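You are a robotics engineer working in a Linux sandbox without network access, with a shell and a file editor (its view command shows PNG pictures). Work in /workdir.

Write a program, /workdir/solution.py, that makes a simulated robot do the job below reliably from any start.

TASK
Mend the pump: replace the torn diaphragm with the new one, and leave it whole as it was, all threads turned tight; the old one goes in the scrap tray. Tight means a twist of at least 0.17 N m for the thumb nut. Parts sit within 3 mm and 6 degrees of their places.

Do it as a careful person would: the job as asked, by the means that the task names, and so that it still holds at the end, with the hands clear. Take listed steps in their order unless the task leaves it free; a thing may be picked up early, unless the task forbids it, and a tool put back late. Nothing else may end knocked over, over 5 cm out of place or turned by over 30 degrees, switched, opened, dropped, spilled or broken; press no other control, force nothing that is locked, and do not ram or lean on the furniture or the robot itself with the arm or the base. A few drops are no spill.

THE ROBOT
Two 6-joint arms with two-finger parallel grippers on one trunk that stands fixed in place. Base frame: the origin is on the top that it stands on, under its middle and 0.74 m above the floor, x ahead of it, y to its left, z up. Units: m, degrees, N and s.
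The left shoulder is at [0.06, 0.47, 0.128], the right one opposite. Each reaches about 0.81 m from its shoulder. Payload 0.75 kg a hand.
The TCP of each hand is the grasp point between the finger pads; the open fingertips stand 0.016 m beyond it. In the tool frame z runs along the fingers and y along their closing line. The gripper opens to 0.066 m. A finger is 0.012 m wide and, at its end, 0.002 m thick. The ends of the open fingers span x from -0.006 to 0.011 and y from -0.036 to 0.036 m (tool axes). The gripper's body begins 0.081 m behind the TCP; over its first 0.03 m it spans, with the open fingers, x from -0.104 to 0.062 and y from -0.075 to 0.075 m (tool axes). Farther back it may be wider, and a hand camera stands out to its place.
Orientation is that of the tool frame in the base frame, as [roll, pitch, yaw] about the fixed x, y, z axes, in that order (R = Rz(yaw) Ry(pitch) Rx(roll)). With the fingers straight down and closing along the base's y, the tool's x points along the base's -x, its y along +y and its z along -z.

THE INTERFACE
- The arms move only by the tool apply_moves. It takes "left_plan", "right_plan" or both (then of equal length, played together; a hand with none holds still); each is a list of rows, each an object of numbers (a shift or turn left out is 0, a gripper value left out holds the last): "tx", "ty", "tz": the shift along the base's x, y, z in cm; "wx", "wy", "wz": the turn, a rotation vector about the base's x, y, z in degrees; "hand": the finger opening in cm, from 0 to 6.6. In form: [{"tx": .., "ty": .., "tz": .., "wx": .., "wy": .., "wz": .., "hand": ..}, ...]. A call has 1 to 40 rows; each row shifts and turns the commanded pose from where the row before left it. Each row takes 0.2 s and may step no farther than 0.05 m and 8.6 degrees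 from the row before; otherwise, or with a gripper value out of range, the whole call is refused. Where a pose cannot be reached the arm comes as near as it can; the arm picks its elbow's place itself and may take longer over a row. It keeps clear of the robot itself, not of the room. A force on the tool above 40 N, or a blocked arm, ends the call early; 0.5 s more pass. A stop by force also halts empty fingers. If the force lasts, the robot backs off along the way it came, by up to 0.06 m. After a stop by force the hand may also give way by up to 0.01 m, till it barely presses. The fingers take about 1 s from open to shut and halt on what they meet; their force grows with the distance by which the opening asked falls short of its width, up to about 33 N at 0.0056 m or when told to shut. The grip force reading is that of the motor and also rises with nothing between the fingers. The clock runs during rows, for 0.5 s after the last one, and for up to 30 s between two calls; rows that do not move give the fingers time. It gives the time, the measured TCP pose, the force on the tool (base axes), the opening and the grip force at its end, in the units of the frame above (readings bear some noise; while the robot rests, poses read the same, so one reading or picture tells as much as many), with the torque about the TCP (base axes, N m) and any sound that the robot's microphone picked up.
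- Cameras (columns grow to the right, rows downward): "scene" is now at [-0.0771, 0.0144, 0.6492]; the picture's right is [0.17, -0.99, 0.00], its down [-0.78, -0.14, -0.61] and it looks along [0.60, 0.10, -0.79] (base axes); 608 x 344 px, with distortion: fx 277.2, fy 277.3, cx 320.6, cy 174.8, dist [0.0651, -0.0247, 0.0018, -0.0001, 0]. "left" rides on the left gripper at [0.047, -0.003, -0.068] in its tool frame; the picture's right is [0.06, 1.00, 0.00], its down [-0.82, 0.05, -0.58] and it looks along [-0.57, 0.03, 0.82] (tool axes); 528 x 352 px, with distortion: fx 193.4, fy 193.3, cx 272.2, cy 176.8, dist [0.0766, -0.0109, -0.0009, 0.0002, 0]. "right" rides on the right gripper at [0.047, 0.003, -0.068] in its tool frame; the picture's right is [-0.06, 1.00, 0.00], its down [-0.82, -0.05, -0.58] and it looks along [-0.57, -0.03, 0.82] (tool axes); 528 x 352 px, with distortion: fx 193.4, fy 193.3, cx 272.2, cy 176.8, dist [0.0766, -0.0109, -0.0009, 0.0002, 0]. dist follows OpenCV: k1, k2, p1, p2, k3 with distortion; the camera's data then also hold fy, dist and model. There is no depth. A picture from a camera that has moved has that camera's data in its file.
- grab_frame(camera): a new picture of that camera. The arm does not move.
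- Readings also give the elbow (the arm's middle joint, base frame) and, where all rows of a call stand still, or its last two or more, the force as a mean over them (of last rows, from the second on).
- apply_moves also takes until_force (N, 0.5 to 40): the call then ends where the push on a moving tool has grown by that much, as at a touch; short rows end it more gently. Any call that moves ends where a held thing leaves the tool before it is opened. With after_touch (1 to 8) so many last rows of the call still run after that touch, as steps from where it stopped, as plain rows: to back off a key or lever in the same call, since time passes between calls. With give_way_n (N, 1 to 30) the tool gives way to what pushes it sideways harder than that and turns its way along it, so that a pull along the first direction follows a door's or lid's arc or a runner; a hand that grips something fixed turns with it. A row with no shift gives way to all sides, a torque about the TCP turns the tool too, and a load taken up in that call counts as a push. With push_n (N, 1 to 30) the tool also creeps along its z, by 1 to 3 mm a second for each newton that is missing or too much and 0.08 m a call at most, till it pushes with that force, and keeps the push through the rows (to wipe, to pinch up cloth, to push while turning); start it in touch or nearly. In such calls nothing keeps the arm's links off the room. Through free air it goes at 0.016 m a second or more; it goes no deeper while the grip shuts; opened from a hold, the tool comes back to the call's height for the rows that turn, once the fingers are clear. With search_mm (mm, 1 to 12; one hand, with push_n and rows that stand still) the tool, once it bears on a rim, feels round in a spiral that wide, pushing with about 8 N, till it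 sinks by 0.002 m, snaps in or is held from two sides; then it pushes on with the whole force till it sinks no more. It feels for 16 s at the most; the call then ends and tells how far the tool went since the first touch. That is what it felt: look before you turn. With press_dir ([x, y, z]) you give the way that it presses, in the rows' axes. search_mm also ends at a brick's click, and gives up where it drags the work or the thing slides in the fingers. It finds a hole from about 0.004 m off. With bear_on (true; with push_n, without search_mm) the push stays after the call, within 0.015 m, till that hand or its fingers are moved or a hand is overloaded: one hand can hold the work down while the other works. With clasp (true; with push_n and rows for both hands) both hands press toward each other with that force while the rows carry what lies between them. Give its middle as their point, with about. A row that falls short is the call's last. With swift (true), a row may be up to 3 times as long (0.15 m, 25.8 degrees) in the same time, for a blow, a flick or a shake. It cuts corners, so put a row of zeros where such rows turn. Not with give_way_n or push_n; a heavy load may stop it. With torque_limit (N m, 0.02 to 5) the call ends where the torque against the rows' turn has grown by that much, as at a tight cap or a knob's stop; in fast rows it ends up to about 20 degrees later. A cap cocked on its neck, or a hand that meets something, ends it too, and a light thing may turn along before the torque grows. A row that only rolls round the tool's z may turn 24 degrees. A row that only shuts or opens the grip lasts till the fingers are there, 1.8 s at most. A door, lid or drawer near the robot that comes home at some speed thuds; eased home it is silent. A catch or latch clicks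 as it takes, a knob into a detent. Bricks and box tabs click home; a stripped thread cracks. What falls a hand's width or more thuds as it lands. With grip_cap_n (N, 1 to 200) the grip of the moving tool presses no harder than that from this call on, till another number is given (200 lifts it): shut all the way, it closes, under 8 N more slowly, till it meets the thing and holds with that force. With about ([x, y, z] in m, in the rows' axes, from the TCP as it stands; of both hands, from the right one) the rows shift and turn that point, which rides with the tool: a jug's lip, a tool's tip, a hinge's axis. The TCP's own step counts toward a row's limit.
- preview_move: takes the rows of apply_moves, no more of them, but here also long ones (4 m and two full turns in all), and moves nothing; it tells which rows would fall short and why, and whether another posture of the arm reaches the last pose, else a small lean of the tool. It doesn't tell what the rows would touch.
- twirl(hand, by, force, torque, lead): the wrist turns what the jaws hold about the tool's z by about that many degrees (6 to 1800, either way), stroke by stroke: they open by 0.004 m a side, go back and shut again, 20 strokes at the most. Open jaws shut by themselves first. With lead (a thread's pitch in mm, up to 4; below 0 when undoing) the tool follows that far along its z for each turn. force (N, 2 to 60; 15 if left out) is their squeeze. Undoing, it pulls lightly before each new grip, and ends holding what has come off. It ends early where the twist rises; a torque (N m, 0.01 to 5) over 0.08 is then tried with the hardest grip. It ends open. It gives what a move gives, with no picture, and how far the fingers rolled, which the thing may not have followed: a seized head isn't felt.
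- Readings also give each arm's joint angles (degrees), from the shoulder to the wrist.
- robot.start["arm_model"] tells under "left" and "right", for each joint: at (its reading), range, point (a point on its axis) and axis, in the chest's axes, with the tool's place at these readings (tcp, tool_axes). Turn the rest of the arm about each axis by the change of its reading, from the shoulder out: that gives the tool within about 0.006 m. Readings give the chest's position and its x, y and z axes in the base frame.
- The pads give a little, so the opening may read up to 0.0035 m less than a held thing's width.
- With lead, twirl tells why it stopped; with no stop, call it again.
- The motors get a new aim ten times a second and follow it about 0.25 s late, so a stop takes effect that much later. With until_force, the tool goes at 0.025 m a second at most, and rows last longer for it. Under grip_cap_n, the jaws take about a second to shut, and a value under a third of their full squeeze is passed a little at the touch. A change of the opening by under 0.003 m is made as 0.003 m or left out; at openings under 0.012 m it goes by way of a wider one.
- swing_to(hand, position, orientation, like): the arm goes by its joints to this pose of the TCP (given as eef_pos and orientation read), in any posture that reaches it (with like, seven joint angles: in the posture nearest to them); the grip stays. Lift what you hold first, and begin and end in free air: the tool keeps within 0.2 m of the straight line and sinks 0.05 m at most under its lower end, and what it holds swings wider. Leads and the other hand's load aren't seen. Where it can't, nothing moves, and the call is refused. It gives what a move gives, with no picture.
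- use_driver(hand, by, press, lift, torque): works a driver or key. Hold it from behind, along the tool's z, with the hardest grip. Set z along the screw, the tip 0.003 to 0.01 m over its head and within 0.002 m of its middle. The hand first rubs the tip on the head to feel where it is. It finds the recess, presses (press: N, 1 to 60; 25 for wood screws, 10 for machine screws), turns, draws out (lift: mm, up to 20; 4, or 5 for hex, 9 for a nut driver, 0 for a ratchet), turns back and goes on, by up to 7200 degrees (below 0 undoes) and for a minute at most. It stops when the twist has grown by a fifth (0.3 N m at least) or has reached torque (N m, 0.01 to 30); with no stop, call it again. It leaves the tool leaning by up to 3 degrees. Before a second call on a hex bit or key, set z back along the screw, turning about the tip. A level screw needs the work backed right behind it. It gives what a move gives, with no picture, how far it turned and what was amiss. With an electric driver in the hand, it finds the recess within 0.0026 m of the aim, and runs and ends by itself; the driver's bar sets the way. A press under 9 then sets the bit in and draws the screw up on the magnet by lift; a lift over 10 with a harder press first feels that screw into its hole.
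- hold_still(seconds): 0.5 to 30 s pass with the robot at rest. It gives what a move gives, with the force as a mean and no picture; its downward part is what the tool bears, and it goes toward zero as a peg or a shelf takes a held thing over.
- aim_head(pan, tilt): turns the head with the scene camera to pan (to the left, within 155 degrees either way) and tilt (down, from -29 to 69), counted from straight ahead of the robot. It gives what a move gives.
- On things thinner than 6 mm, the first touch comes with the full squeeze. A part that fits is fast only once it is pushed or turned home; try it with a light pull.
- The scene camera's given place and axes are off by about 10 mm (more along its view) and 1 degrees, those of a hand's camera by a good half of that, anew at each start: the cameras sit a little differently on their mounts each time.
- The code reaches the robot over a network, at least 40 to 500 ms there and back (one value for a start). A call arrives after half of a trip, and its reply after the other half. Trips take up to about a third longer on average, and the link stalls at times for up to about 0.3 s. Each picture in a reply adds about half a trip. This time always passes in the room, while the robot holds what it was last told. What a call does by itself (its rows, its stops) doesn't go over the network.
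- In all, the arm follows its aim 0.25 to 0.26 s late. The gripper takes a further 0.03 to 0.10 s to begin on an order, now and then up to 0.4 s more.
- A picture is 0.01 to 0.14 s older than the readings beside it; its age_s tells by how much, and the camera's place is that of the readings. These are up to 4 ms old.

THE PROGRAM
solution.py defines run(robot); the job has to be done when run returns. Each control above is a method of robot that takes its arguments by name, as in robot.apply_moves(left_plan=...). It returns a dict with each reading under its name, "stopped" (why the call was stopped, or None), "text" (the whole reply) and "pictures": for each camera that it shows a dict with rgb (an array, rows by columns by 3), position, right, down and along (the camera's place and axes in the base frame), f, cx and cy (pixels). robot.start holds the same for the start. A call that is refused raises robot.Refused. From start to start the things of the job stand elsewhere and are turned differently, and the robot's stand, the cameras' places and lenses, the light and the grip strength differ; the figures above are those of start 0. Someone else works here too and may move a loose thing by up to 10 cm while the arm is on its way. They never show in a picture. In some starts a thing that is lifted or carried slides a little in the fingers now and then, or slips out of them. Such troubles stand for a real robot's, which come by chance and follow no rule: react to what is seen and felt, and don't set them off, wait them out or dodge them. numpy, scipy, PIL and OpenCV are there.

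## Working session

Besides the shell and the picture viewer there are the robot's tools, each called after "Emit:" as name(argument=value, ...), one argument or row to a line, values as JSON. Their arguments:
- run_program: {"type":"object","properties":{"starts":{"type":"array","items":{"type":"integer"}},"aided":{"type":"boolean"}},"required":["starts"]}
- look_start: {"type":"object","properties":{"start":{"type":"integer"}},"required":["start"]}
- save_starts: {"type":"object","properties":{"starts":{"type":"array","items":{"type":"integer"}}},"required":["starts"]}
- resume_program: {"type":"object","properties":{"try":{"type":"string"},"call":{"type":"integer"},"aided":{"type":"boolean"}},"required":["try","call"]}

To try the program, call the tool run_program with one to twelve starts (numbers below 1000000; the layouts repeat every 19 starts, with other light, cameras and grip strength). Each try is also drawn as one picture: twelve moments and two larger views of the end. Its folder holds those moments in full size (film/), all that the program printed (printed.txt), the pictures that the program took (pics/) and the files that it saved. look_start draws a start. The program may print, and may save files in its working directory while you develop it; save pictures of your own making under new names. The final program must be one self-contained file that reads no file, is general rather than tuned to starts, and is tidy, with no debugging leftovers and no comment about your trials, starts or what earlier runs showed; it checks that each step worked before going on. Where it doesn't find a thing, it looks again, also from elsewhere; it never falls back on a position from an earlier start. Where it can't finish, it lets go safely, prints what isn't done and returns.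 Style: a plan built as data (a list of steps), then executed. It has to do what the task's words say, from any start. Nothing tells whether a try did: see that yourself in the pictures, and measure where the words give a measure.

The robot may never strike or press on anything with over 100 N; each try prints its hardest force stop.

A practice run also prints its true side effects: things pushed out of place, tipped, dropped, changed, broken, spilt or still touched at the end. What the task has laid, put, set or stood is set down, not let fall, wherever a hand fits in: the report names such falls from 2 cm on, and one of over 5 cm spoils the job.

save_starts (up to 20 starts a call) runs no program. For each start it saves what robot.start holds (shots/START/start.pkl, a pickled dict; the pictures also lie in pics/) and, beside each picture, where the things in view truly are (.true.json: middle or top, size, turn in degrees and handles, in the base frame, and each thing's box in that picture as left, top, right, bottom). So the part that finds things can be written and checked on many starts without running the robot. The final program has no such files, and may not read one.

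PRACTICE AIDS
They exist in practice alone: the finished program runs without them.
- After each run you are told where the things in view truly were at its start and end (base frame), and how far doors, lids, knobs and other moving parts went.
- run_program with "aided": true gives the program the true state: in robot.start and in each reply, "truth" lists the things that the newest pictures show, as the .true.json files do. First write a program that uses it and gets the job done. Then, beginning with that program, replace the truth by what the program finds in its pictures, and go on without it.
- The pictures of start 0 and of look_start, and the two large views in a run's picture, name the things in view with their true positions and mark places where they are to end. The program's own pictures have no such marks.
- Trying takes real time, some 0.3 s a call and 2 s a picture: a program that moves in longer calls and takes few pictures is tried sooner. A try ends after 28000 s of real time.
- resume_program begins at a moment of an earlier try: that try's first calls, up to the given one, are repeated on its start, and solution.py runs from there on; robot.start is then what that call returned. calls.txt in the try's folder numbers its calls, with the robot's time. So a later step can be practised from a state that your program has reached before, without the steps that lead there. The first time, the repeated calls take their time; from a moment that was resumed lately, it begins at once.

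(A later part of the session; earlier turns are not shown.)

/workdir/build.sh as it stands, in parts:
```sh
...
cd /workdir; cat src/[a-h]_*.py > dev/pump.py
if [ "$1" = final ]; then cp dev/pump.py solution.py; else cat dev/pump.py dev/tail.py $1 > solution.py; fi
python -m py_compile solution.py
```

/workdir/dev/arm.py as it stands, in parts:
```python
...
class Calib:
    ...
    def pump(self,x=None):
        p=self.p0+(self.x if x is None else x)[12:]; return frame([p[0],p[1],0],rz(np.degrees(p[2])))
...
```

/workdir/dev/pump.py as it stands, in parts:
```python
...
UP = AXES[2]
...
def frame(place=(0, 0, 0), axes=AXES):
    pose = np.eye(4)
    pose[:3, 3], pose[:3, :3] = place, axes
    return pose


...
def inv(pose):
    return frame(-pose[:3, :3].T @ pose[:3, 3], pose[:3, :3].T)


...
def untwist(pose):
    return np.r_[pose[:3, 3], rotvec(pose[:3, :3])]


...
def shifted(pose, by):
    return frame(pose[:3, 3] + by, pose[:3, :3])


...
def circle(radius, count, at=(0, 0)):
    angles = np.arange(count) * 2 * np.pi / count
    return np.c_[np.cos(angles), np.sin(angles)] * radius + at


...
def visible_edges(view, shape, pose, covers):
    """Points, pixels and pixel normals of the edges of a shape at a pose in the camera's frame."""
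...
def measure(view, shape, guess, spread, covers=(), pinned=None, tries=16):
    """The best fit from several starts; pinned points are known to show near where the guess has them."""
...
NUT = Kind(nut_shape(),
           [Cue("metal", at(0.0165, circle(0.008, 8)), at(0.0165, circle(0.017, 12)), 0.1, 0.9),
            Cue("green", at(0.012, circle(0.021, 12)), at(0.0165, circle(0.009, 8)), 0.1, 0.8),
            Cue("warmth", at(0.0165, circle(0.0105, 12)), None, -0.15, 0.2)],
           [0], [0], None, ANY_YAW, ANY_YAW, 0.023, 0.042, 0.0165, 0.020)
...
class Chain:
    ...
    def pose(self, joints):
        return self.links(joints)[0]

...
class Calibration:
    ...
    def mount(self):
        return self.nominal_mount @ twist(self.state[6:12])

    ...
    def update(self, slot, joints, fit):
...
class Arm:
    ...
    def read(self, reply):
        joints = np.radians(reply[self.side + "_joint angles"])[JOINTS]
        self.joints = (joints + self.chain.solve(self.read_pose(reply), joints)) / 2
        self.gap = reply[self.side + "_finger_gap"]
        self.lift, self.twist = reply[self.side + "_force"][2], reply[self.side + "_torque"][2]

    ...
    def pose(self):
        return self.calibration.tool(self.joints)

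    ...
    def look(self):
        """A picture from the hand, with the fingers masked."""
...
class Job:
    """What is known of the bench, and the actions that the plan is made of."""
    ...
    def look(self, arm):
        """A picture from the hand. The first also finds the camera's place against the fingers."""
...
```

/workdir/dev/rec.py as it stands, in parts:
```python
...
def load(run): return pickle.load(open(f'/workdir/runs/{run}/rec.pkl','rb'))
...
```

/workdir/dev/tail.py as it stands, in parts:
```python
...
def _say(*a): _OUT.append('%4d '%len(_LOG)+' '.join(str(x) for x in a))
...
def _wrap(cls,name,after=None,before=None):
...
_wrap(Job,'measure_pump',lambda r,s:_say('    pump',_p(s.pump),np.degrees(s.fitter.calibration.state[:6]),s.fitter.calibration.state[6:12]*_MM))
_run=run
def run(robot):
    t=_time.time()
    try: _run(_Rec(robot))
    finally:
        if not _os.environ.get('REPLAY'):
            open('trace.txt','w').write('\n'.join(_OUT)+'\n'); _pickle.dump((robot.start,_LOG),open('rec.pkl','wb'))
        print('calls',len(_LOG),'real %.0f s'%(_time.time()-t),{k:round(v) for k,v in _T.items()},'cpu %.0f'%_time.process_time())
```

```bash
cd /workdir; cut -c1-200 runs/028_start0/trace.txt | sed -n 231,410p; cat runs/028_start0/printed.txt; ls runs/028_start0/pics | tr '\n' ' '
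```

```text
 381 > set_down right
 387     lower [ 0.2 -0.  11.3 -0.  -0.   0. ] F[-0.3 -2.1 14.9]
 391       fit#43 q0.98 [ 0.3 -0.7  0.5 -0.   0.   0.1]
 391     track new diaphragm [159.6 -49.7  -0.6] y-149.9 l0.0 [0.96, 0.07]
 391 > take_up new diaphragm left
 391 > sight left new diaphragm
 391     route right [array([ 299., -466.,  336.])]
 392     route left [array([157., -33., 107.])]
 394       search 1.01 [164.1 -46.7  -0.6] y30.0 l0.0 0.36 [30.6  1.3 -0.6] y60.0 l0.0
 394       fit#44 q0.97 [-0.3 -0.2  1.   0.1 -0.   1.4]
 394     track new diaphragm [163.9 -47.1   0.2] y31.4 l0.0 [0.76, 0.05]
 394     route left [array([162., -42.,  61.])]
 398       fit#45 q0.97 [-0.3 -0.2 -0.1 -0.   0.   0. ]
 398     track new diaphragm [163.8 -47.3   0.1] y31.4 l0.0 [1.43, 0.06]
 403     settle [ 0.2 -0.  -2.4 -0.1 -0.   0.1]
 407     lower [ 0.2  0.4 -0.3  0.4  0.1  0.2] F[0.1 0.  1.5]
 407     settle [ 0.2  0.4 -0.3  0.4  0.1  0.2]
 408       fit#46 q0.91 [ 0.1 -0.3  0.6  0.  -0.1 -0. ]
 408     track new diaphragm [164.  -47.6   0.3] y31.4 l0.0 [0.69, 0.11]
 408 > close_on left new diaphragm
 412       fit#47 q0.85 [ 0.   0.  -0.1  0.2  0.   0.2]
 412     grip [  0.6   0.   18.1   0.5  -0.2 -90.1] gap 0.0536 world [163.8 -44.2  30.2] y31.6 l1.5
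 412     route left [array([161., -38., 210.]), array([155., 101., 210.]), array([155., 101., 185.])]
 416       fit#48 q0.84 [ 0.  -0.1 -0.1 -0.1 -0.  -0. ]
 416     grip [  0.5   0.   18.2   0.5  -0.3 -90. ] gap 0.0536 world [158.9  94.7 170.2] y45.3 l0.3
 416       fit#49 q0.77 [ 0.  -0.1 -0.2 -0.   0.   0. ]
 422     settle [ 0.  -0.3  0.  -0.4 -0.2  0. ]
 423       fit#50 q0.82 [-0.   0.   0.   0.1 -0.   0.1]
 423     grip [  0.6  -0.   18.2   0.5  -0.3 -90.1] gap 0.0536 world [158.5  95.  153.2] y45.2 l0.5
 423       fit#51 q0.70 [-0.1 -0.1 -0.2 -0.   0.   0. ]
 423     settle [ 0.  -0.2  0.1 -0.4 -0.1  0.1]
 426     lower [ 0.5  0.1 -0.8  0.2  0.  -0.2] F[-0.2 -0.5  1.6]
 439     lower [-0.  -0.3  4.8 -0.2  0.1 -0.2] F[ 0.9 -0.3 14.8]
 440       fit#52 q0.83 [ 0.1 -0.  -0.  -0.1 -0.  -0.1]
 440     grip [  0.5   0.   18.2   0.5  -0.4 -90. ] gap 0.0536 world [158.6  95.1  98.9] y44.9 l0.2
 443 > check_seat new diaphragm
 444       fit#53 q0.90 [-0.2 -0.3 -0.1 -0.  -0.   0. ]
 444       fit#54 q0.96 [-0.3 -0.1  0.4  0.3 -0.2 -0.1]
 444 > fit head
 444 > fetch head left
 444 > take_up head left
 444 > sight left head
 444     route left [array([155., 102., 210.]), array([ 87., 227., 210.]), array([ 87., 227., 108.])]
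 448       search 0.92 [ 89.6 208.2   0.5] y0.0 l0.0 0.54 [107.6 101.7   0.5] y-120.0 l0.0
 448       fit#55 q0.99 [ 0.1  0.4  0.3  0.2  0.  -0.1]
 448     track head [ 89.7 208.6   0.8] y-0.1 l0.1 [5.45, 4.97]
 448     route left [array([ 85., 217.,  71.])]
 452       fit#56 q0.99 [ 0.3 -0.   0.  -0.  -0.4 -0. ]
 452     track head [ 89.9 208.5   0.8] y-0.1 l0.2 [5.48, 4.63]
 453     settle [ 0.3  0.  -0.9 -0.2 -0.1 -0.2]
 459     lower [ 0.3 -0.   1.4 -0.1 -0.1  0.2] F[-0.2  0.   2.5]
 460     settle [ 0.2 -0.5  0.3 -0.2 -0.1  0.3]
 461       fit#57 q0.98 [ 0.5 -0.3 -0.2 -0.1 -0.2 -0.1]
 461     track head [ 90.1 208.6   0.6] y-0.1 l0.4 [5.52, 4.36]
 461 > close_on left head
 465       fit#58 q0.95 [ 0.2 -0.1 -0.  -0.1 -0.2 -0. ]
 465     grip [   2.3    0.1   27.5   -0.5   -0.1 -179.7] gap 0.0536 world [ 89.8 209.4  39.9] y-0.2 l0.5
 465     route left [array([ 85., 217., 210.]), array([153., 100., 210.]), array([153., 100., 194.])]
 469       fit#59 q0.94 [-0.  -0.   0.  -0.   0.   0.1]
 469     grip [   2.2    0.1   27.5   -0.5   -0.1 -179.7] gap 0.0536 world [158.4  93.8 169.2] y45.4 l0.1
 469       fit#60 q0.97 [ 0.2 -0.2 -0.1 -0.  -0.  -0. ]
 476     settle [-0.5  0.6  0.3 -0.3 -0.1  0. ]
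 477       fit#61 q0.96 [ 0. -0.  0. -0. -0. -0.]
 477     grip [   2.3    0.1   27.5   -0.5   -0.1 -179.7] gap 0.0536 world [158.1  96.  153.3] y45.1 l0.4
 477       fit#62 q0.85 [-0.1 -0.3 -0.1 -0.   0.  -0. ]
 483     settle [-0.   0.1 -0.7 -0.4 -0.2  0.1]
 485     lower [ 0.4  0.3  1.1 -0.   0.3  0.1] F[-0.6  0.3  1.7]
 495     lower [-0.1 -0.   4.3 -0.2  0.2  0.1] F[ 0.7 -0.4 11.7]
 496       fit#63 q0.81 [ 0.1  0.1  0.1  0.1 -0.6  0.1]
 496     grip [   2.4    0.    27.4   -1.5    0.  -179.8] gap 0.0536 world [158.5  95.5 110.4] y45.3 l0.5
 499 > check_seat head
 500       fit#64 q0.87 [-0.3  0.2  0.2  0.   0.  -0. ]
 500       fit#65 q0.89 [-0.2  0.2  0.4 -0.1 -1.  -0.1]
 500 > fit first nut
 500 > fetch first nut left
 500 > take_up first nut left
 500 > sight left first nut
 500     route left [array([197., 295., 108.])]
 502       search 0.80 [193.5 289.1   0. ] y0.0 l0.0 0.43 [193.5 154.1   0. ] y0.0 l0.0
 502       fit#66 q0.62 [-2.7  2.2 -0.1 -0.   0.  -0. ]
 502     track first nut [190.8 291.2  -0. ] y0.0 l0.0 None
 502     route left [array([186., 295.,  63.])]
 506       fit#67 q0.62 [ 0.2 -0.1  0.3  0.  -0.  -0. ]
 506     track first nut [190.9 291.2   0.1] y0.0 l0.0 None
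 508     settle [-0.  -0.5  0.3 -0.3 -0.3  0.1]
 514     lower [ 0.7 -0.4 -1.1 -0.1  0.  -0.1] F[0.8 0.1 2.1]
 516     settle [ 0.3  0.2 -0.3 -0.  -0.3 -0.1]
 517       fit#68 q0.43 [-0.1 -0.   0.4 -0.  -0.  -0. ]
 517     track first nut [190.9 291.2   0.1] y0.0 l0.0 None
 517 > recover
 520 > fit first nut
 520 > fetch first nut left
 520 > take_up first nut left
 520 > sight left first nut
 520     route left [array([180., 305., 108.])]
 522       search 0.84 [192.4 288.2   0.1] y0.0 l0.0 0.13 [250.9 291.2   0.1] y0.0 l0.0
 522       fit#69 q0.71 [-1.3  2.3  0.1  0.  -0.   0. ]
 522     track first nut [191.1 290.5   0.1] y-0.0 l0.0 None
 522     route left [array([186., 294.,  63.])]
 526       fit#70 q0.52 [-0.1  0.5  0.1 -0.  -0.  -0. ]
 526     track first nut [191.1 290.5   0.1] y-0.0 l0.0 None
 526       search 0.90 [192.6 289.    0.1] y0.0 l0.0 0.13 [237.6 293.5   0.1] y0.0 l0.0
 526       fit#71 q0.57 [-0.7  1.3  0.   0.  -0.   0. ]
 526     track first nut [191.1 290.5   0.1] y-0.0 l0.0 None
 526 > recover
 529 > fit first nut
 529 > fetch first nut left
 529 > take_up first nut left
 529 > sight left first nut
 529     route left [array([180., 304., 108.])]
 531       search 0.85 [192.6 289.    0.1] y0.0 l0.0 0.13 [249.6 292.    0.1] y0.0 l0.0
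 531       fit#72 q0.71 [-1.3  1.6  0.   0.  -0.  -0. ]
 531     track first nut [191.4 290.6   0.1] y-0.0 l0.0 None
 531     route left [array([186., 294.,  63.])]
 535       fit#73 q0.55 [-0.   0.1  0.1 -0.  -0.  -0. ]
 535     track first nut [191.4 290.6   0.1] y-0.0 l0.0 None
 535       search 0.86 [192.9 289.1   0.1] y0.0 l0.0 0.13 [237.9 292.1   0.1] y0.0 l0.0
 535       fit#74 q0.63 [-2.   2.   0.1  0.  -0.  -0. ]
 535     track first nut [190.9 291.    0.1] y-0.0 l0.0 None
 538     settle [-0.4  0.1 -0.2 -0.  -0.   0.2]
 543     lower [ 0.5 -0.5  1.3 -0.2 -0.1 -0.1] F[1.  0.1 2.3]
 544     settle [ 0.3 -0.2  1.  -0.1 -0.1 -0.1]
 545       fit#75 q0.46 [ 0.1  0.3  0.5 -0.  -0.   0. ]
 545     track first nut [190.9 291.    0.1] y-0.0 l0.0 None
 545 > recover
 548 > fit first nut
 548 > fetch first nut left
 548 > take_up first nut left
 548 > sight left first nut
 548     route left [array([180., 305., 108.])]
 550       search 0.85 [192.4 289.5   0.1] y0.0 l0.0 0.13 [249.4 292.5   0.1] y0.0 l0.0
 550       fit#76 q0.72 [-1.6  1.6  0.1 -0.   0.  -0. ]
 550     track first nut [190.8 291.1   0.1] y-0.0 l0.0 None
 550     route left [array([186., 295.,  63.])]
 554       fit#77 q0.62 [ 0.1  0.2  0.1 -0.  -0.  -0. ]
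 554     track first nut [190.9 291.3   0.1] y0.0 l0.0 None
 555     settle [-0.2 -0.8 -0.2  0.  -0.  -0.1]
 560     lower [ 0.5 -0.7  0.8 -0.  -0.   0.3] F[ 0.4 -0.2  1.6]
 561     settle [ 0.4 -0.3 -0.2  0.   0.   0.3]
 562       fit#78 q0.48 [ 0.4  0.4  0.1 -0.   0.   0. ]
 562     track first nut [190.9 291.3   0.1] y0.0 l0.0 None
 562 > recover
 565 > fit first nut
 565 > fetch first nut left
 565 > take_up first nut left
 565 > sight left first nut
 565     route left [array([180., 305., 108.])]
 567       search 0.86 [192.4 288.3   0.1] y0.0 l0.0 0.13 [249.4 292.8   0.1] y0.0 l0.0
 567       fit#79 q0.68 [-1.3  2.5  0.1  0.  -0.   0. ]
 567     track first nut [191.2 290.7   0.2] y-0.0 l0.0 None
 567     route left [array([186., 295.,  63.])]
 571       fit#80 q0.66 [ 0.1 -0.   0.3 -0.  -0.  -0. ]
 571     track first nut [191.2 290.7   0.2] y-0.0 l0.0 None
 572     settle [ 1.  -0.2  0.8  0.1  0.1 -0.1]
 578     lower [-0.1 -0.8  0.3 -0.1 -0.1 -0. ] F[ 0.6 -0.3  2. ]
 578     settle [-0.1 -0.8  0.3 -0.1 -0.1 -0. ]
 579       fit#81 q0.40 [-0.1  0.4 -0.  -0.  -0.  -0. ]
 579     track first nut [191.2 290.7   0.2] y-0.0 l0.0 None
 579 > recover
 582 > fit first nut
 582 > fetch first nut left
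 582 > take_up first nut left
 582 > sight left first nut
 582     route left [array([180., 304., 108.])]
 584       search 0.83 [192.7 289.2   0.2] y0.0 l0.0 0.13 [251.2 290.7   0.2] y0.0 l0.0
 584       fit#82 q0.69 [-1.7  1.7  0.1 -0.  -0.  -0. ]
 584     track first nut [191.1 290.9   0.2] y-0.0 l0.0 None
 584     route left [array([186., 295.,  63.])]
 588       fit#83 q0.68 [ 0.1 -0.1  0.3  0.  -0.   0. ]
 588     track first nut [191.2 290.8   0.3] y-0.0 l0.0 None
 589     settle [ 0.6  0.1  0.5 -0.   0.   0. ]
 595     lower [-0.5 -0.6  0.3 -0.2 -0.1  0.2] F[ 1.4 -0.3  1.6]
 595     settle [-0.5 -0.6  0.3 -0.2 -0.1  0.2]
 596       fit#84 q0.42 [ 0.1  0.2  0.1 -0.   0.   0. ]
 596     track first nut [191.2 290.8   0.3] y-0.0 l0.0 None
 596     route left [array([186., 294., 210.]), array([294., 468., 333.]), array([294., 468., 333.])]
take the first nut off: the first nut left the fingers
take the second nut off: the second nut does not show well in the fingers
take the second nut off: the second nut does not lie as it was laid
put the torn diaphragm in the scrap tray: the tray has been moved
put the torn diaphragm in the scrap tray: the tray has been moved
put the torn diaphragm in the scrap tray: the tray has been moved
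fit the new diaphragm: the new diaphragm left the fingers
put the first nut on: the first nut is not between the fingers
put the first nut on: the first nut has been moved
put the first nut on: the first nut is not between the fingers
put the first nut on: the first nut is not between the fingers
put the first nut on: the first nut is not between the fingers
put the first nut on: the first nut is not between the fingers
Not done: put the first nut on; run the first nut down; put the second nut on; run the second nut down; tighten the first nut; tighten the second nut; take the hands clear
calls 599 real 558 s {'aim_head': 8, 'grab_frame': 42, 'swing_to': 2, 'apply_moves': 477} cpu 30
000_left.json 000_left.png 000_right.json 000_right.png 000_scene.json 000_scene.png 002_scene.json 002_scene.png 004_scene.json 004_scene.png 006_scene.json 006_scene.png 008_scene.json 008_scene.png 010_scene.json 010_scene.png 017_scene.json 017_scene.png 019_scene.json 019_scene.png 021_scene.json 021_scene.png 024_left.json 024_left.png 025_left.json 025_left.png 027_left.json 027_left.png 030_left.json 030_left.png 035_left.json 035_left.png 037_left.json 037_left.png 043_left.json 043_left.png 048_left.json 048_left.png 156_left.json 156_left.png 171_left.json 171_left.png 265_left.json 265_left.png 270_left.json 270_left.png 277_left.json 277_left.png 287_left.json 287_left.png 299_left.json 299_left.png 304_left.json 304_left.png 308_left.json 308_left.png 317_left.json 317_left.png 324_left.json 324_left.png 343_left.json 343_left.png 347_left.json 347_left.png 351_left.json 351_left.png 353_left.json 353_left.png 355_left.json 355_left.png 357_left.json 357_left.png 359_left.json 359_left.png 362_left.json 362_left.png 364_left.json 364_left.png 366_left.json 366_left.png 376_left.json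 376_left.png 380_right.json 380_right.png 381_right.json 381_right.png 385_right.json 385_right.png 393_right.json 393_right.png 397_right.json 397_right.png 404_right.json 404_right.png 409_right.json 409_right.png 416_right.json 416_right.png 420_right.json 420_right.png 424_right.json 424_right.png 435_right.json 435_right.png 438_left.json 438_left.png 442_left.json 442_left.png 453_left.json 453_left.png 457_left.json 457_left.png 461_left.json 461_left.png 468_left.json 468_left.png 486_left.json 486_left.png 490_left.json 490_left.png 494_left.json 494_left.png 498_left.json 498_left.png 508_left.json 508_left.png 512_left.json 512_left.png 516_left.json 516_left.png 524_left.json 524_left.png 544_left.json 544_left.png 548_left.json 548_left.png 550_left.json 550_left.png 554_left.json 554_left.png 566_left.json 566_left.png 571_left.json 571_left.png 575_left.json 575_left.png 580_left.json 580_left.png 584_left.json 584_left.png 594_left.json 594_left.png 599_left.json 599_left.png 604_left.json 604_left.png 612_left.json 612_left.png 617_left.json 617_left.png 621_left.json 621_left.png 629_left.json 629_left.png 634_left.json 634_left.png 638_left.json 638_left.png 647_left.json 647_left.png 
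```

```bash
cd /workdir/dev; python rec.py 028_start0 126 140; python rec.py 028_start0 224 245; python rec.py 028_start0 351 362; python - <<'E'
import rec
st,L=rec.load('028_start0')
print(L[133][2]['text'])
print(L[355][2]['text'])
for i,(n,k,r) in enumerate(L):
    if n=='grab_frame' and r.get('truth'):
        t=[(x['name'],x.get('centre'),x.get('yaw'),x.get('tilt')) for x in r['truth'] if 'nut' in x['name']]
        if i>125 and (i<260 or i>500): print(i+1,t)
E
```

```text
126 apply l  1 rows [ 1.1  1.6  7.1 -0. ]   t195 [155.4  76.  156.5] F [ 0.6  0.1 -0.9] Mz 0.01 gap 0.0342 0.1 
127 apply l  2 rows [0. 0. 0. 0.] 0 {'grip_cap_n': 16} t197 [155.3  75.9 156.6] F [ 1.1 -1.4 -0.5] Mz -0.03 gap 0.0224 14.4 
128 apply l 13 rows [  0.    0.   -0.  279.3]   t200 [154.9  75.9 156.9] F [ 0.6 -1.3  1.1] Mz 0.01 gap 0.0224 14.9 
129 apply l  5 rows [ 0.1 -0.5 15.2 -0. ]   t202 [154.6  75.5 161.3] F [ 0.   0.  -2.8] Mz 0.0 gap 0.0224 15.0 
130 apply l  7 rows [-0.1  0.4 18.9 -0. ]   t204 [155.2  74.9 180.2] F [-0.8  0.5 -3. ] Mz 0.0 gap 0.0224 14.8 
131 picture {'camera': 'left'}
132 apply l  4 rows [-1.2  0.9 29.3 -0.4]   t207 [156.   75.3 210.2] F [-0.5  0.5 -3.4] Mz 0.01 gap 0.0224 15.2 
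133 apply l 20 rows [  49.4  211.9  -11.9 -105.7]   t212 [204.1 286.1 213.1] F [ 1.6 -3.8  2.6] Mz 0.02 gap 0.0224 14.9 
134 apply l  9 rows [   0.2   -2.6 -161.7    1.1]   t214 [203.3 286.2  58.6] F [-0.9 -0.9  1.5] Mz 0.0 gap 0.0099 0.0 stopped in row 9 (left hand): the held thing left the tool; 
135 swing l   t215 [203.1 285.7  58.5] F [ 0.2 -0.1  0.2] Mz -0.02 gap 0.0008 0.1 
136 apply l  1 rows [-0.3 -0.5 -0.3  0.2]   t216 [203.  285.7  58.5] F [ 0.5  0.3 -0.1] Mz -0.02 gap 0.0008 0.0 
137 apply l  2 rows [0. 0. 0. 0.] 4.2  t217 [202.7 285.   58.4] F [ 1.1 -1.5  0.3] Mz -0.01 gap 0.0418 0.1 
138 apply l  5 rows [ 1.7 -2.4 36.3 -0.1]   t219 [202.7 284.4  88.1] F [ 0.3 -0.8 -3.5] Mz 0.0 gap 0.0418 0.1 
139 apply l  8 rows [ -3.7   2.9 122.3  -0.9]   t222 [202.1 283.3 210.7] F [ 0.2 -0.7 -2. ] Mz 0.0 gap 0.0418 0.0 
140 apply l 11 rows [ -46.8 -162.8  -10.2  -52.2]   t224 [154.8 124.2 205.1] F [-1.9  3.7 -1.9] Mz 0.01 gap 0.0418 0.1 
224 apply l 14 rows [  -0.    -0.     0.  -279.4] 3.4000000000000004  t354 [155.  128.3 157.8] F [ 0.7 -1.5  1.1] Mz -0.02 gap 0.0342 0.2 
225 apply l  1 rows [-0.   0.   0.1  0.9]   t354 [155.4 128.4 157.8] F [ 0.3 -0.7 -0.7] Mz 0.01 gap 0.0342 0.1 
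226 apply l  2 rows [0. 0. 0. 0.] 0 {'grip_cap_n': 16} t356 [155.1 128.3 157.9] F [ 0.1 -0.4 -0.2] Mz -0.01 gap 0.0228 15.1 
227 apply l 13 rows [  0.    0.   -0.  279.1]   t359 [154.9 128.3 157.9] F [ 1.4 -1.2  0.2] Mz 0.02 gap 0.0228 15.3 
228 apply l  5 rows [ 0.3 -0.9 14.1 -0. ]   t361 [154.6 128.2 161.7] F [-1.   0.7 -2.6] Mz -0.01 gap 0.0228 15.1 
229 apply l  8 rows [-0.2  0.8 18.9 -0. ]   t363 [155.3 127.1 181.8] F [-0.1 -0.3 -3. ] Mz 0.0 gap 0.0224 14.1 
230 picture {'camera': 'left'}
231 apply l  4 rows [-0.7  0.3 28.3 -0.4]   t366 [155.3 127.3 210.3] F [ 0.4  0.2 -3.3] Mz 0.03 gap 0.0224 13.5 
232 apply l 15 rows [185.9 225.4  -8.1 -75.9]   t370 [343.7 349.5 210.7] F [ 4.2 -1.9  1. ] Mz 0.02 gap 0.0224 14.1 
233 apply l  9 rows [   1.     0.2 -160.3    0.8]   t372 [341.6 352.7  59.8] F [1.  0.2 1.7] Mz -0.03 gap 0.0224 13.6 
234 picture {'camera': 'left'}
235 apply l  5 rows [ 12.3  -4.5 -19.9   0.1]   t374 [348.2 350.   36. ] F [-3.5  1.2 -0.2] Mz 0.01 gap 0.0224 13.4 
236 apply l  3 rows [-8.7  2.8 -7.7 -0.5]   t376 [345.7 351.   31.6] F [ 0.5 -0.6  1.5] Mz 0.01 gap 0.0224 13.4 
237 apply l  3 rows [-0.   0.  -3.5  0.3]   t377 [346.  350.6  30.8] F [-2.1  0.6 11.3] Mz -0.02 gap 0.0224 13.6 
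238 apply l  1 rows [ 4.  -1.7  9.2 -0.1]   t378 [345.9 350.5  30.6] F [-1.2  0.1  1.9] Mz 0.0 gap 0.022 13.6 
239 apply l  2 rows [0. 0. 0. 0.] 4.2  t379 [346.1 350.5  30.7] F [-0.1 -0.9 -1.2] Mz -0.01 gap 0.0422 0.1 
240 apply l  7 rows [ 2.5 -1.1 57.9 -0.1]   t381 [346.3 350.   80.5] F [-0.2  0.2 -2.6] Mz -0.03 gap 0.0422 0.1 
241 picture {'camera': 'left'}
242 apply l  1 rows [-2.9  1.3 -8.1 -0.1]   t382 [347.1 349.6  81. ] F [ 1.  -0.9 -1. ] Mz 0.02 gap 0.0422 0.0 
243 apply l  2 rows [0. 0. 0. 0.] 4.2  t383 [347.2 349.9  81. ] F [ 0.8 -0.6 -0.9] Mz 0.02 gap 0.0422 0.1 
244 apply l  5 rows [ 2.7 -0.8 39.   0.1]   t384 [347.8 349.8 111.3] F [-1.1 -0.3 -3.8] Mz -0.01 gap 0.0422 0.0 
245 apply l  7 rows [-4.1  1.6 99.  -1.7]   t387 [347.5 350.9 210.6] F [ 0.5  0.  -2.6] Mz -0.01 gap 0.0422 0.1 
351 picture {'camera': 'right'}
352 apply r  1 rows [ 1.9  3.3  9.4 -0.3]   t529 [235.3 -77.6  18.7] F [ 0.1  1.  -0.1] Mz 0.04 gap 0.0661 0.0 
353 apply r  2 rows [0. 0. 0. 0.] 0 {'grip_cap_n': 16} t531 [235.3 -77.6  18.7] F [1.2 2.1 0.4] Mz -0.01 gap 0.0536 15.5 
354 apply r  6 rows [ 0.   1.9 49.2  0.1]   t533 [234.8 -77.8  58.3] F [ 0.4 -0.3 -2.3] Mz 0.04 gap 0.0536 15.3 
355 picture {'camera': 'right'}
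356 apply r  4 rows [-1.7 -1.1 31.8  0.7]   t536 [233.4 -77.6  91.2] F [ 0.3 -0.5 -2.5] Mz 0.0 gap 0.0239 0.1 stopped in row 4 (right hand): the held thing left the tool;
357 swing r   t536 [233.1 -77.4  91.4] F [ 0.  -0.1 -1.1] Mz 0.02 gap 0.0042 0.0 
358 apply r  1 rows [-0.2  0.4  0.4 -0. ]   t537 [233.2 -76.4  91.6] F [1.9 2.2 0.3] Mz -0.02 gap 0.0 17.4 
359 apply r  2 rows [0. 0. 0. 0.] 4.2  t539 [233.  -76.3  91.6] F [ 1.3  1.3 -0.2] Mz 0.01 gap 0.0414 0.1 
360 apply r  5 rows [ 0.1  1.5 39.5  0.4]   t540 [233.  -75.7 121. ] F [ 0.3 -0.3 -2.3] Mz 0.03 gap 0.0414 0.1 
361 apply r  5 rows [ -5.1 -13.2 -16.  -12.5]   t542 [228.1 -86.3 110.2] F [2.3 4.7 0.7] Mz 0.02 gap 0.0414 0.1 
362 picture {'camera': 'right'}
time_s: 214.1
left_eef_pos: [0.2033, 0.2862, 0.0586]
left_orientation: [179.8, -2.2, 138.3]
left_force: [-0.9, -0.9, 1.5]
left_mean force: [0.28, -0.53, 1.79]
left_torque: [0.1, 0.05, 0.0]
left_finger_gap: 0.0099
left_gripper_force: 0.0
left_joint angles: [52.0, -11.7, 0.0, 137.5, 0.2, 56.4, 10.1]
left_elbow: [0.0588, 0.4721, 0.434]
right_eef_pos: [0.301, -0.4695, 0.3359]
right_orientation: [-179.9, -0.1, -179.9]
right_force: [-0.8, -0.3, 0.8]
right_mean force: [0.1, 0.37, -0.16]
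right_torque: [0.03, 0.01, -0.01]
right_finger_gap: 0.0661
right_gripper_force: 0.0
right_joint angles: [0.2, -18.7, 0.0, 88.3, -0.1, 110.5, 0.0]
right_elbow: [0.02, -0.47, 0.4309]
left joints allow a turn about the tool's z of: [180.0, -160.0]
chest position: [0.0001, 0.0001, 0.1282]
chest axes: [[1.0, 0.0, 0.0], [0.0, 1.0, 0.0], [0.0, 0.0, 1.0]]
head pan, tilt: [-0.1, 61.9]
stopped in row 9 (left hand): the held thing left the tool; the commanded pose is now the measured one
time_s: 535.6
left_eef_pos: [0.2865, 0.4678, 0.3351]
left_orientation: [-179.6, -0.5, -180.0]
left_force: [1.2, -0.7, 0.1]
left_mean force: [1.52, -0.1, 0.38]
left_torque: [-0.01, 0.02, 0.0]
left_finger_gap: 0.0661
left_gripper_force: 0.0
left_joint angles: [0.2, -21.1, 0.0, 90.5, 0.5, 111.2, 0.3]
left_elbow: [0.008, 0.47, 0.429]
right_eef_pos: [0.2334, -0.0776, 0.0912]
right_orientation: [-179.9, 0.2, -110.1]
right_force: [0.3, -0.5, -2.5]
right_mean force: [0.19, 0.27, -2.24]
right_torque: [0.08, -0.03, 0.0]
right_finger_gap: 0.0239
right_gripper_force: 0.1
right_joint angles: [66.2, 17.6, 0.0, 92.9, 0.0, 69.4, -3.8]
right_elbow: [0.1201, -0.3349, 0.3957]
right joints allow a turn about the tool's z of: [170.0, -170.0]
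chest position: [0.0001, 0.0001, 0.1282]
chest axes: [[1.0, 0.0, 0.0], [0.0, 1.0, 0.0], [0.0, 0.0, 1.0]]
head pan, tilt: [-0.1, 61.9]
stopped in row 4 (right hand): the held thing left the tool; the commanded pose is now the measured one
131 [('thumb nut', [0.152, 0.069, 0.175], 67.0, 1), ('thumb nut', [0.152, 0.122, 0.146], 45.0, 0)]
144 [('thumb nut', [0.186, 0.288, 0.011], -138.0, 90), ('thumb nut', [0.152, 0.122, 0.146], 45.0, 0)]
230 [('thumb nut', [0.186, 0.288, 0.011], -138.0, 90), ('thumb nut', [0.152, 0.12, 0.161], 64.0, 0)]
234 [('thumb nut', [0.186, 0.288, 0.011], -138.0, 90), ('thumb nut', [0.341, 0.35, 0.038], -12.0, 1)]
241 [('thumb nut', [0.186, 0.288, 0.011], -138.0, 90), ('thumb nut', [0.344, 0.349, 0.009], -11.0, 0)]
250 [('thumb nut', [0.186, 0.288, 0.011], -138.0, 90), ('thumb nut', [0.344, 0.349, 0.009], -11.0, 0)]
502 [('thumb nut', [0.186, 0.288, 0.011], -138.0, 90), ('thumb nut', [0.344, 0.349, 0.009], -11.0, 0)]
506 [('thumb nut', [0.186, 0.288, 0.011], -138.0, 90), ('thumb nut', [0.344, 0.349, 0.009], -11.0, 0)]
517 [('thumb nut', [0.186, 0.288, 0.011], -138.0, 90), ('thumb nut', [0.344, 0.349, 0.009], -11.0, 0)]
522 [('thumb nut', [0.186, 0.288, 0.011], -138.0, 90), ('thumb nut', [0.344, 0.349, 0.009], -11.0, 0)]
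526 [('thumb nut', [0.186, 0.288, 0.011], -138.0, 90), ('thumb nut', [0.344, 0.349, 0.009], -11.0, 0)]
531 [('thumb nut', [0.186, 0.288, 0.011], -138.0, 90), ('thumb nut', [0.344, 0.349, 0.009], -11.0, 0)]
535 [('thumb nut', [0.186, 0.288, 0.011], -138.0, 90), ('thumb nut', [0.344, 0.349, 0.009], -11.0, 0)]
545 [('thumb nut', [0.186, 0.288, 0.011], -138.0, 90), ('thumb nut', [0.344, 0.349, 0.009], -11.0, 0)]
550 [('thumb nut', [0.186, 0.288, 0.011], -138.0, 90), ('thumb nut', [0.344, 0.349, 0.009], -11.0, 0)]
554 [('thumb nut', [0.186, 0.288, 0.011], -138.0, 90), ('thumb nut', [0.344, 0.349, 0.009], -11.0, 0)]
562 [('thumb nut', [0.186, 0.288, 0.011], -138.0, 90), ('thumb nut', [0.344, 0.349, 0.009], -11.0, 0)]
567 [('thumb nut', [0.186, 0.288, 0.011], -138.0, 90), ('thumb nut', [0.344, 0.349, 0.009], -11.0, 0)]
571 [('thumb nut', [0.186, 0.288, 0.011], -138.0, 90), ('thumb nut', [0.344, 0.349, 0.009], -11.0, 0)]
579 [('thumb nut', [0.186, 0.288, 0.011], -138.0, 90), ('thumb nut', [0.344, 0.349, 0.009], -11.0, 0)]
584 [('thumb nut', [0.186, 0.288, 0.011], -138.0, 90), ('thumb nut', [0.344, 0.349, 0.009], -11.0, 0)]
588 [('thumb nut', [0.186, 0.288, 0.011], -138.0, 90), ('thumb nut', [0.344, 0.349, 0.009], -11.0, 0)]
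596 [('thumb nut', [0.186, 0.288, 0.011], -138.0, 90), ('thumb nut', [0.344, 0.349, 0.009], -11.0, 0)]
```

```bash
cd /workdir; cat mont.py; P=runs/028_start0/pics; python mont.py pics/m1.png 3 1.2 $P/156_left.png $P/265_left.png $P/270_left.png $P/277_left.png $P/550_left.png $P/554_left.png
```

```text
import sys,cv2,numpy as np
# usage: mont.py out cols scale files...
out,cols,sc=sys.argv[1],int(sys.argv[2]),float(sys.argv[3])
ims=[]
for f in sys.argv[4:]:
    im=cv2.imread(f); im=cv2.resize(im,None,fx=sc,fy=sc,interpolation=cv2.INTER_CUBIC if sc>1 else cv2.INTER_AREA)
    cv2.putText(im,f.split('/')[-1][:-4],(5,15),0,0.5,(0,0,255),1); ims.append(im)
H=max(i.shape[0] for i in ims);W=max(i.shape[1] for i in ims)
rows=(len(ims)+cols-1)//cols
g=np.zeros((H*rows,W*cols,3),np.uint8)
for k,i in enumerate(ims): g[k//cols*H:k//cols*H+i.shape[0],k%cols*W:k%cols*W+i.shape[1]]=i
cv2.imwrite(out,g)
```

View /workdir/pics/m1.png

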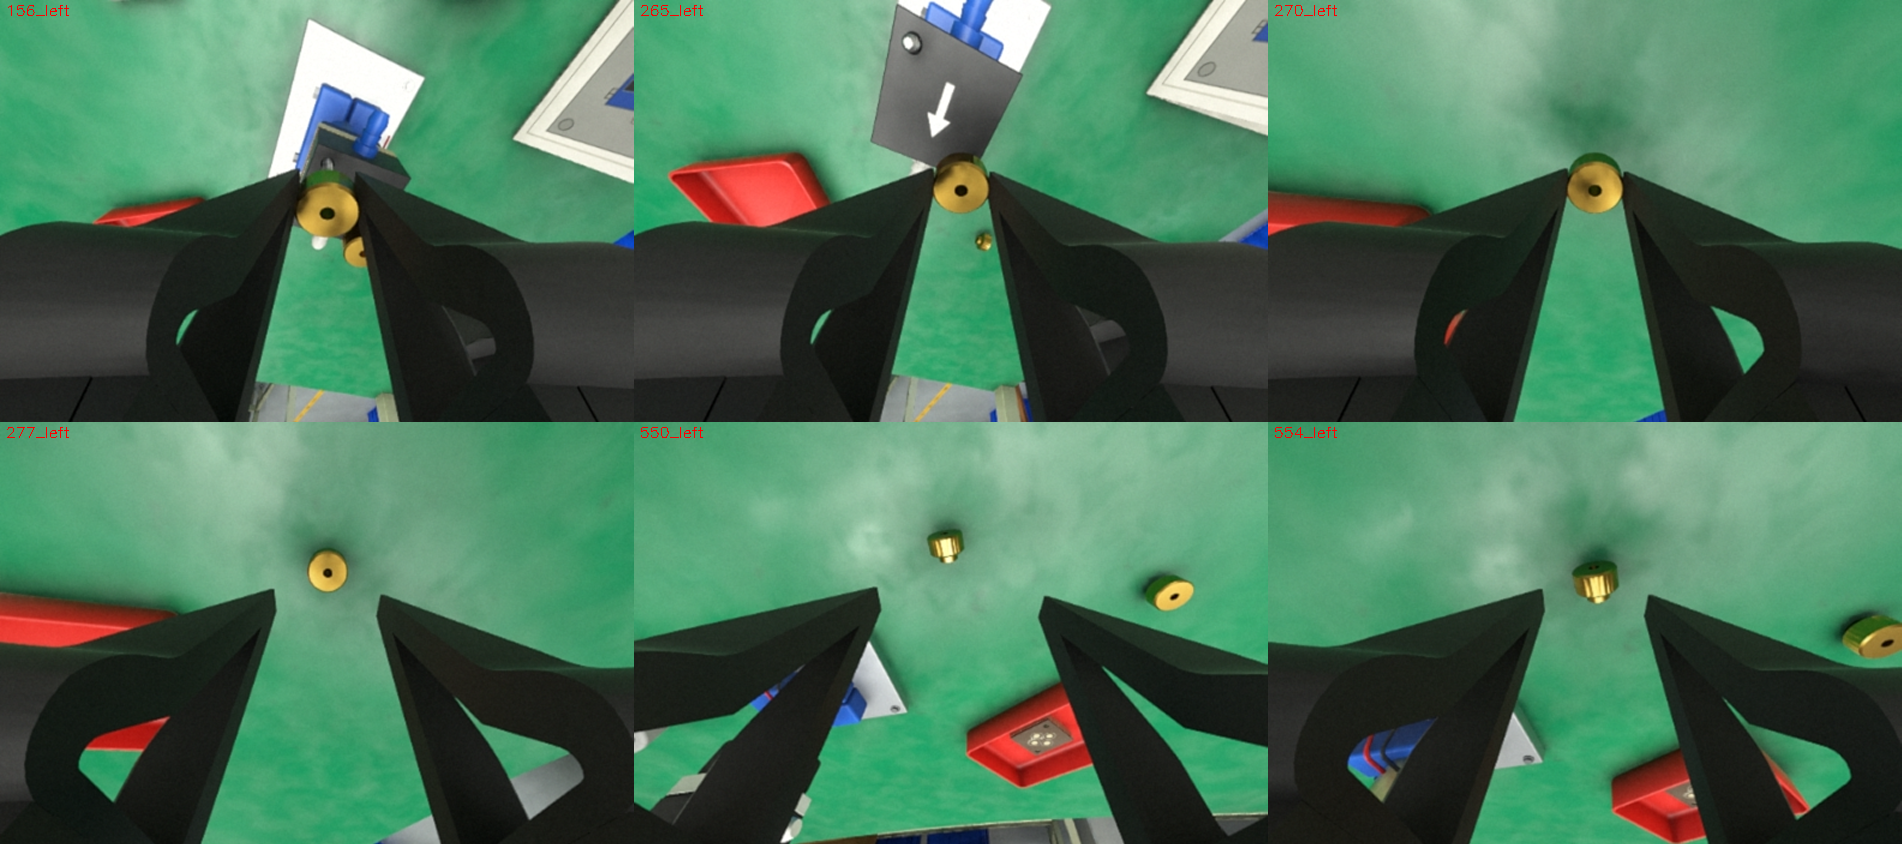

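```bash
cd /workdir; head -12 runs/028_start0/calls.txt | cut -c1-160; tail -3 runs/028_start0/calls.txt | cut -c1-160; grep -l "left the tool" -r runs/*/printed.txt runs/*/calls.txt 2>/dev/null; ls runs | head -40 | tr '\n' ' '; P=runs/028_start0/pics; python mont.py pics/m1.png 3 1.0 $P/351_left.png $P/353_left.png $P/355_left.png $P/364_left.png $P/366_left.png $P/376_left.png
```

```text
1 2.7 s aim_head
2 2.8 s grab_frame
3 4.7 s aim_head
4 4.8 s grab_frame
5 6.7 s aim_head
6 6.8 s grab_frame
7 8.7 s aim_head
8 8.8 s grab_frame
9 10.7 s aim_head
10 10.8 s grab_frame
11 11.9 s swing_to
12 14.2 s apply_moves
597 834.1 s apply_moves
598 837.3 s apply_moves
599 838.5 s apply_moves
002_start3 003_start3 004_start0 005_start0 005_start12 005_start16 006_start11 006_start12 006_start15 006_start16 006_start18 007_start0 008_start0 009_start0 010_start0 011_start0 012_start0 013_start0 014_start0 015_start0 016_start0 017_start0 018_start0 019_start0 020_start0 021_start0 022_start0 023_start7 024_start7 025_start0 025_start1 025_start10 025_start11 025_start12 025_start2 025_start3 025_start5 025_start6 025_start7 025_start8 
```

View /workdir/pics/m1.png

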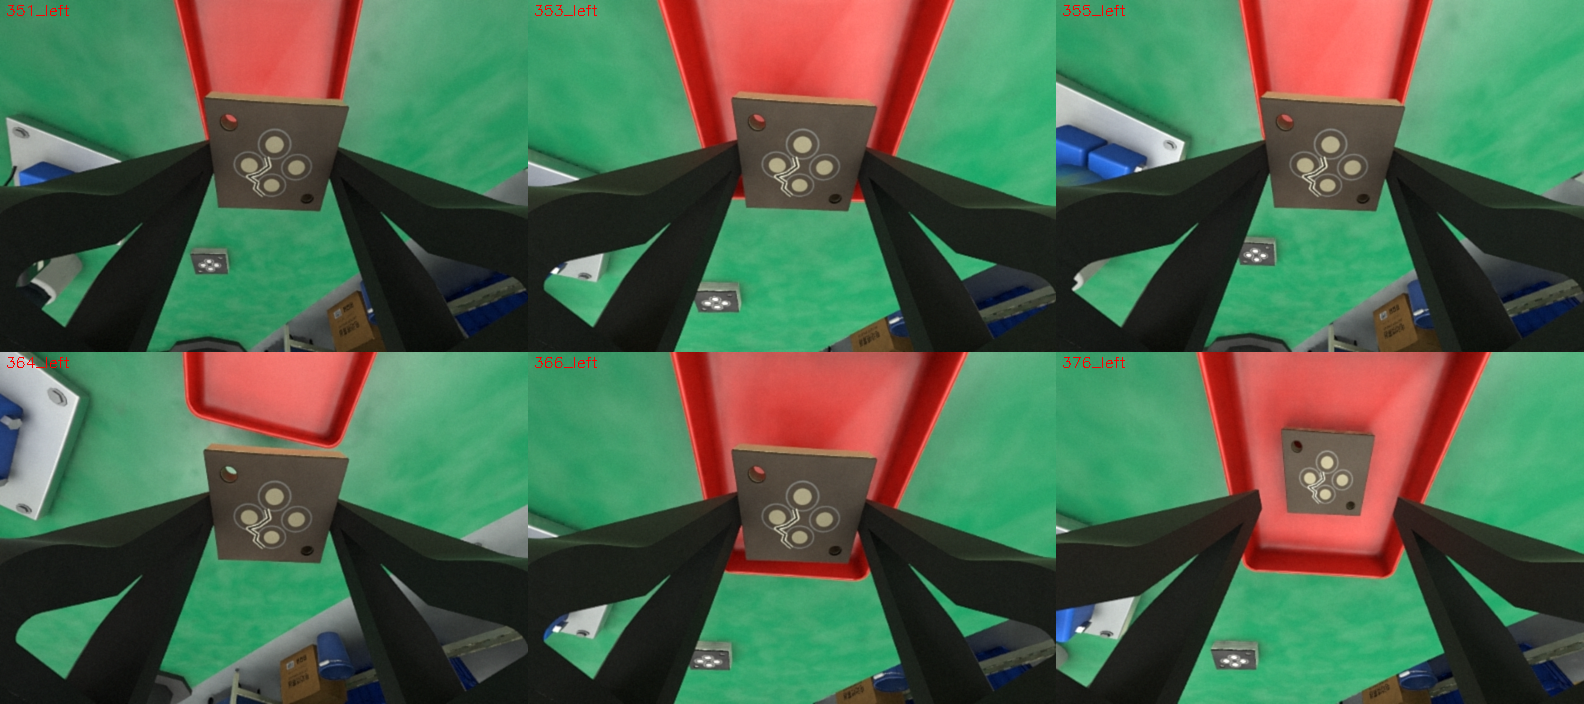

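```bash
cd /workdir; python - <<'E'
s=open('dev/tail.py').read()
s=s.replace("_run=run\n",'''import copy as _copy
_SNAPS={}; _JOB=[]
def _snap(job):
    return _copy.deepcopy(dict(arms=[dict(cal={k:getattr(a.calibration,k) for k in ('state','spread','anchors','nominal_mount')},fr=vars(a.friction),load=a.load and a.load.name,
        **{k:getattr(a,k) for k in ('command','way','grip','joints','gap')},resting=a in job.resting,calibrated=a in job.calibrated) for a in job.arms],
        things=[{k:v for k,v in vars(t).items() if k!='kind'} for t in job.things],fitter=job.fitter and job.fitter.side,**{k:getattr(job,k) for k in ('pump','tray','leaflet')}))
def _restore(job,s,live=False):
    s=_copy.deepcopy(s)
    for t,d in zip(job.things,s['things']): vars(t).update(d)
    job.resting.clear(); job.calibrated.clear()
    for a,d in zip(job.arms,s['arms']):
        vars(a.calibration).update(d['cal']); vars(a.friction).update(d['fr']); a.load=next((t for t in job.things if t.name==d['load']),None)
        for k in ('command','way','grip')+(() if live else ('joints','gap')): setattr(a,k,d[k])
        if d['resting']: job.resting.add(a)
        if d['calibrated']: job.calibrated.add(a)
    job.fitter=next((a for a in job.arms if a.side==s['fitter']),None)
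    for k in ('pump','tray','leaflet'): setattr(job,k,s[k])
_wrap(Job,'__init__',lambda r,s,*a:_JOB.append(s))
_wrap(Arm,'look',lambda r,a:_SNAPS.__setitem__(('look',len(_LOG)),_snap(_JOB[-1])))
_wrap(None,'carry_out',before=lambda job,step:(_say('STEP',step.words),_SNAPS.__setitem__(('step',len(_LOG)),_snap(job))))
_run=run
''')
s=s.replace("open('rec.pkl','wb'))","open('rec.pkl','wb')); _pickle.dump((_SNAPS,_JOB[-1].free),open('snaps.pkl','wb'))")
open('dev/tail.py','w').write(s)
E
cat > dev/replay.py <<'E'
# replay a run offline with the code that made it (plus the current tail) and save its snapshots
import sys,os,pickle; os.environ['REPLAY']='1'
run=sys.argv[1]; d=f'/workdir/runs/{run}/'
src=open(d+'solution.py').read().split('# ---- development only')[0]+open('/workdir/dev/tail.py').read()
G={'__name__':'sol'}; exec(compile(src,'sol','exec'),G)
st,L=pickle.load(open(d+'rec.pkl','rb'))
class R:
    start=st; Refused=type('Refused',(Exception,),{}); i=0
    def __getattr__(s,n):
        def call(**k):
            m,kw,r=L[R.i]; R.i+=1; assert m==n,(R.i,m,n)
            if isinstance(r,str): raise R.Refused(r)
            return r
        return call
G['run'](R()); pickle.dump((G['_SNAPS'],G['_JOB'][-1].free),open(d+'snaps.pkl','wb'))
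E
cat > dev/off.py <<'E'
# offline access to a run's pictures with the present code
import os,pickle,numpy as np,cv2; os.environ['REPLAY']='1'
exec(compile(open('/workdir/dev/pump.py').read()+open('/workdir/dev/tail.py').read(),'sol','exec'))
class Run:
    def __init__(s,run):
        d=f'/workdir/runs/{run}/'; s.start,s.L=pickle.load(open(d+'rec.pkl','rb')); s.snaps,s.free=pickle.load(open(d+'snaps.pkl','rb')); s.Refused=KeyError
        s.job=Job(s); s.job.free=s.free; s.looks=sorted(n for k,n in s.snaps if k=='look')
    def grab_frame(s,camera): return s.L[s.n-1][2]
    def at(s,n):
        s.n=n; _restore(s.job,s.snaps['look',n]); arm=s.job.arms[s.L[n-1][1]['camera']=='right']; return arm,arm.look()
    def truth(s,name): return [t for t in s.L[s.n-1][2].get('truth') or [] if name in t['name']]
def draw(view,shape,pose,covers=(),z=4,img=None,col=(255,0,255)):
    img=cv2.resize(view.picture['rgb'][...,::-1],None,fx=z,fy=z,interpolation=cv2.INTER_CUBIC) if img is None else img
    for p in visible_edges(view,shape,pose,covers)[1]: cv2.circle(img,tuple(np.rint((p+.5)*z-.5).astype(int).tolist()),1,col,-1)
    return img
def crop(img,c,r,z=4):
    x,y=np.rint(np.array(c)*z).astype(int); return cv2.getRectSubPix(img,(2*r*z,2*r*z),(float(x),float(y)))
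def grid(ims,cols,name):
    ims=ims+[ims[0]*0]*(-len(ims)%cols); cv2.imwrite('/workdir/pics/'+name,np.vstack([np.hstack(ims[i:i+cols]) for i in range(0,len(ims),cols)]))
def flush():
    print('\n'.join(_OUT)); _OUT.clear()
E
cd dev; time python replay.py 028_start0 | tail -2
cat > t1.py <<'E'
from off import *
r=Run('028_start0')
print(r.at(335) and r.truth('tray'))
for n in (131,230,234):
    arm,view=r.at(n); mount=arm.calibration.mount(); kind=NUT
    g=r.snaps['look',230 if n>200 else 131]['arms'][0]['grip']
    to_load=np.kron(np.eye(2),g[:3,:3].T)
    print(n,untwist(g@frame(axes=np.diag([-1.,1,-1])))*1e3)
    for dz in (0,.004,.008,.012,.016):
        errors=[0.001,0.001,0.004,0.015,0.05,0.002]
        fit=measure(view,kind.shape,inv(mount)@shifted(g,UP*dz),to_load@np.diag(np.square(errors))@to_load.T,tries=4)
        print('  ',dz,'%.2f'%fit.quality,untwist(mount@fit.pose@frame(axes=np.diag([-1.,1,-1])))*np.r_[[1e3]*3,[57.3]*3])
E
python t1.py
```

```text
Not done: put the first nut on; run the first nut down; put the second nut on; run the second nut down; tighten the first nut; tighten the second nut; take the hands clear
calls 599 real 26 s {'aim_head': 0, 'grab_frame': 0, 'swing_to': 0, 'apply_moves': 0} cpu 27
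[{'name': 'scrap tray', 'centre': [0.401, 0.158, 0.015], 'size': [0.15, 0.12, 0.03], 'yaw': 76.0, 'tilt': 0, 'foot_top_z': [0.0, 0.03]}]
131 [ -0.   -0.1  16.8   5.5   4.2 301.2]
   0 0.74 [-0.5  0.  16.3  0.2 -0.6 17.3]
   0.004 0.67 [-0.2  0.  16.3  0.6  2.  17.3]
   0.008 0.35 [ 1.   0.5 32.2  0.2 -1.5 17.3]
   0.012 0.44 [ 0.7  0.4 33.7  0.3 -0.8 17.3]
   0.016 0.42 [ 0.4  0.5 34.8  0.3 -0.5 17.3]
230 [  0.1   0.3  17.6  -2.5   1.5 344. ]
   0 0.53 [ 0.4  0.1 17.4 -0.4 -1.  19.7]
   0.004 0.83 [ 0.9  0.  30.3 -0.4 -1.1 19.7]
   0.008 0.81 [ 0.6  0.1 31.1 -0.3 -0.9 19.7]
   0.012 0.81 [ 0.5  0.1 31.6 -0.3 -0.8 19.7]
   0.016 0.81 [ 0.3  0.1 31.9 -0.4 -0.9 19.7]
234 [  0.1   0.3  17.6  -2.5   1.5 344. ]
   0 0.44 [ 0.2  0.1 18.5 -0.2 -0.1 19.7]
   0.004 0.76 [ 0.8 -0.  30.3 -0.4 -1.3 19.7]
   0.008 0.76 [ 0.6 -0.  31.  -0.4 -1.2 19.7]
   0.012 0.86 [ 0.4 -0.1 31.6 -0.3 -1.  19.7]
   0.016 0.81 [ 0.2 -0.1 32.1 -0.3 -0.9 19.7]
real	0m26.790s
user	0m26.617s
sys	0m0.356s
```

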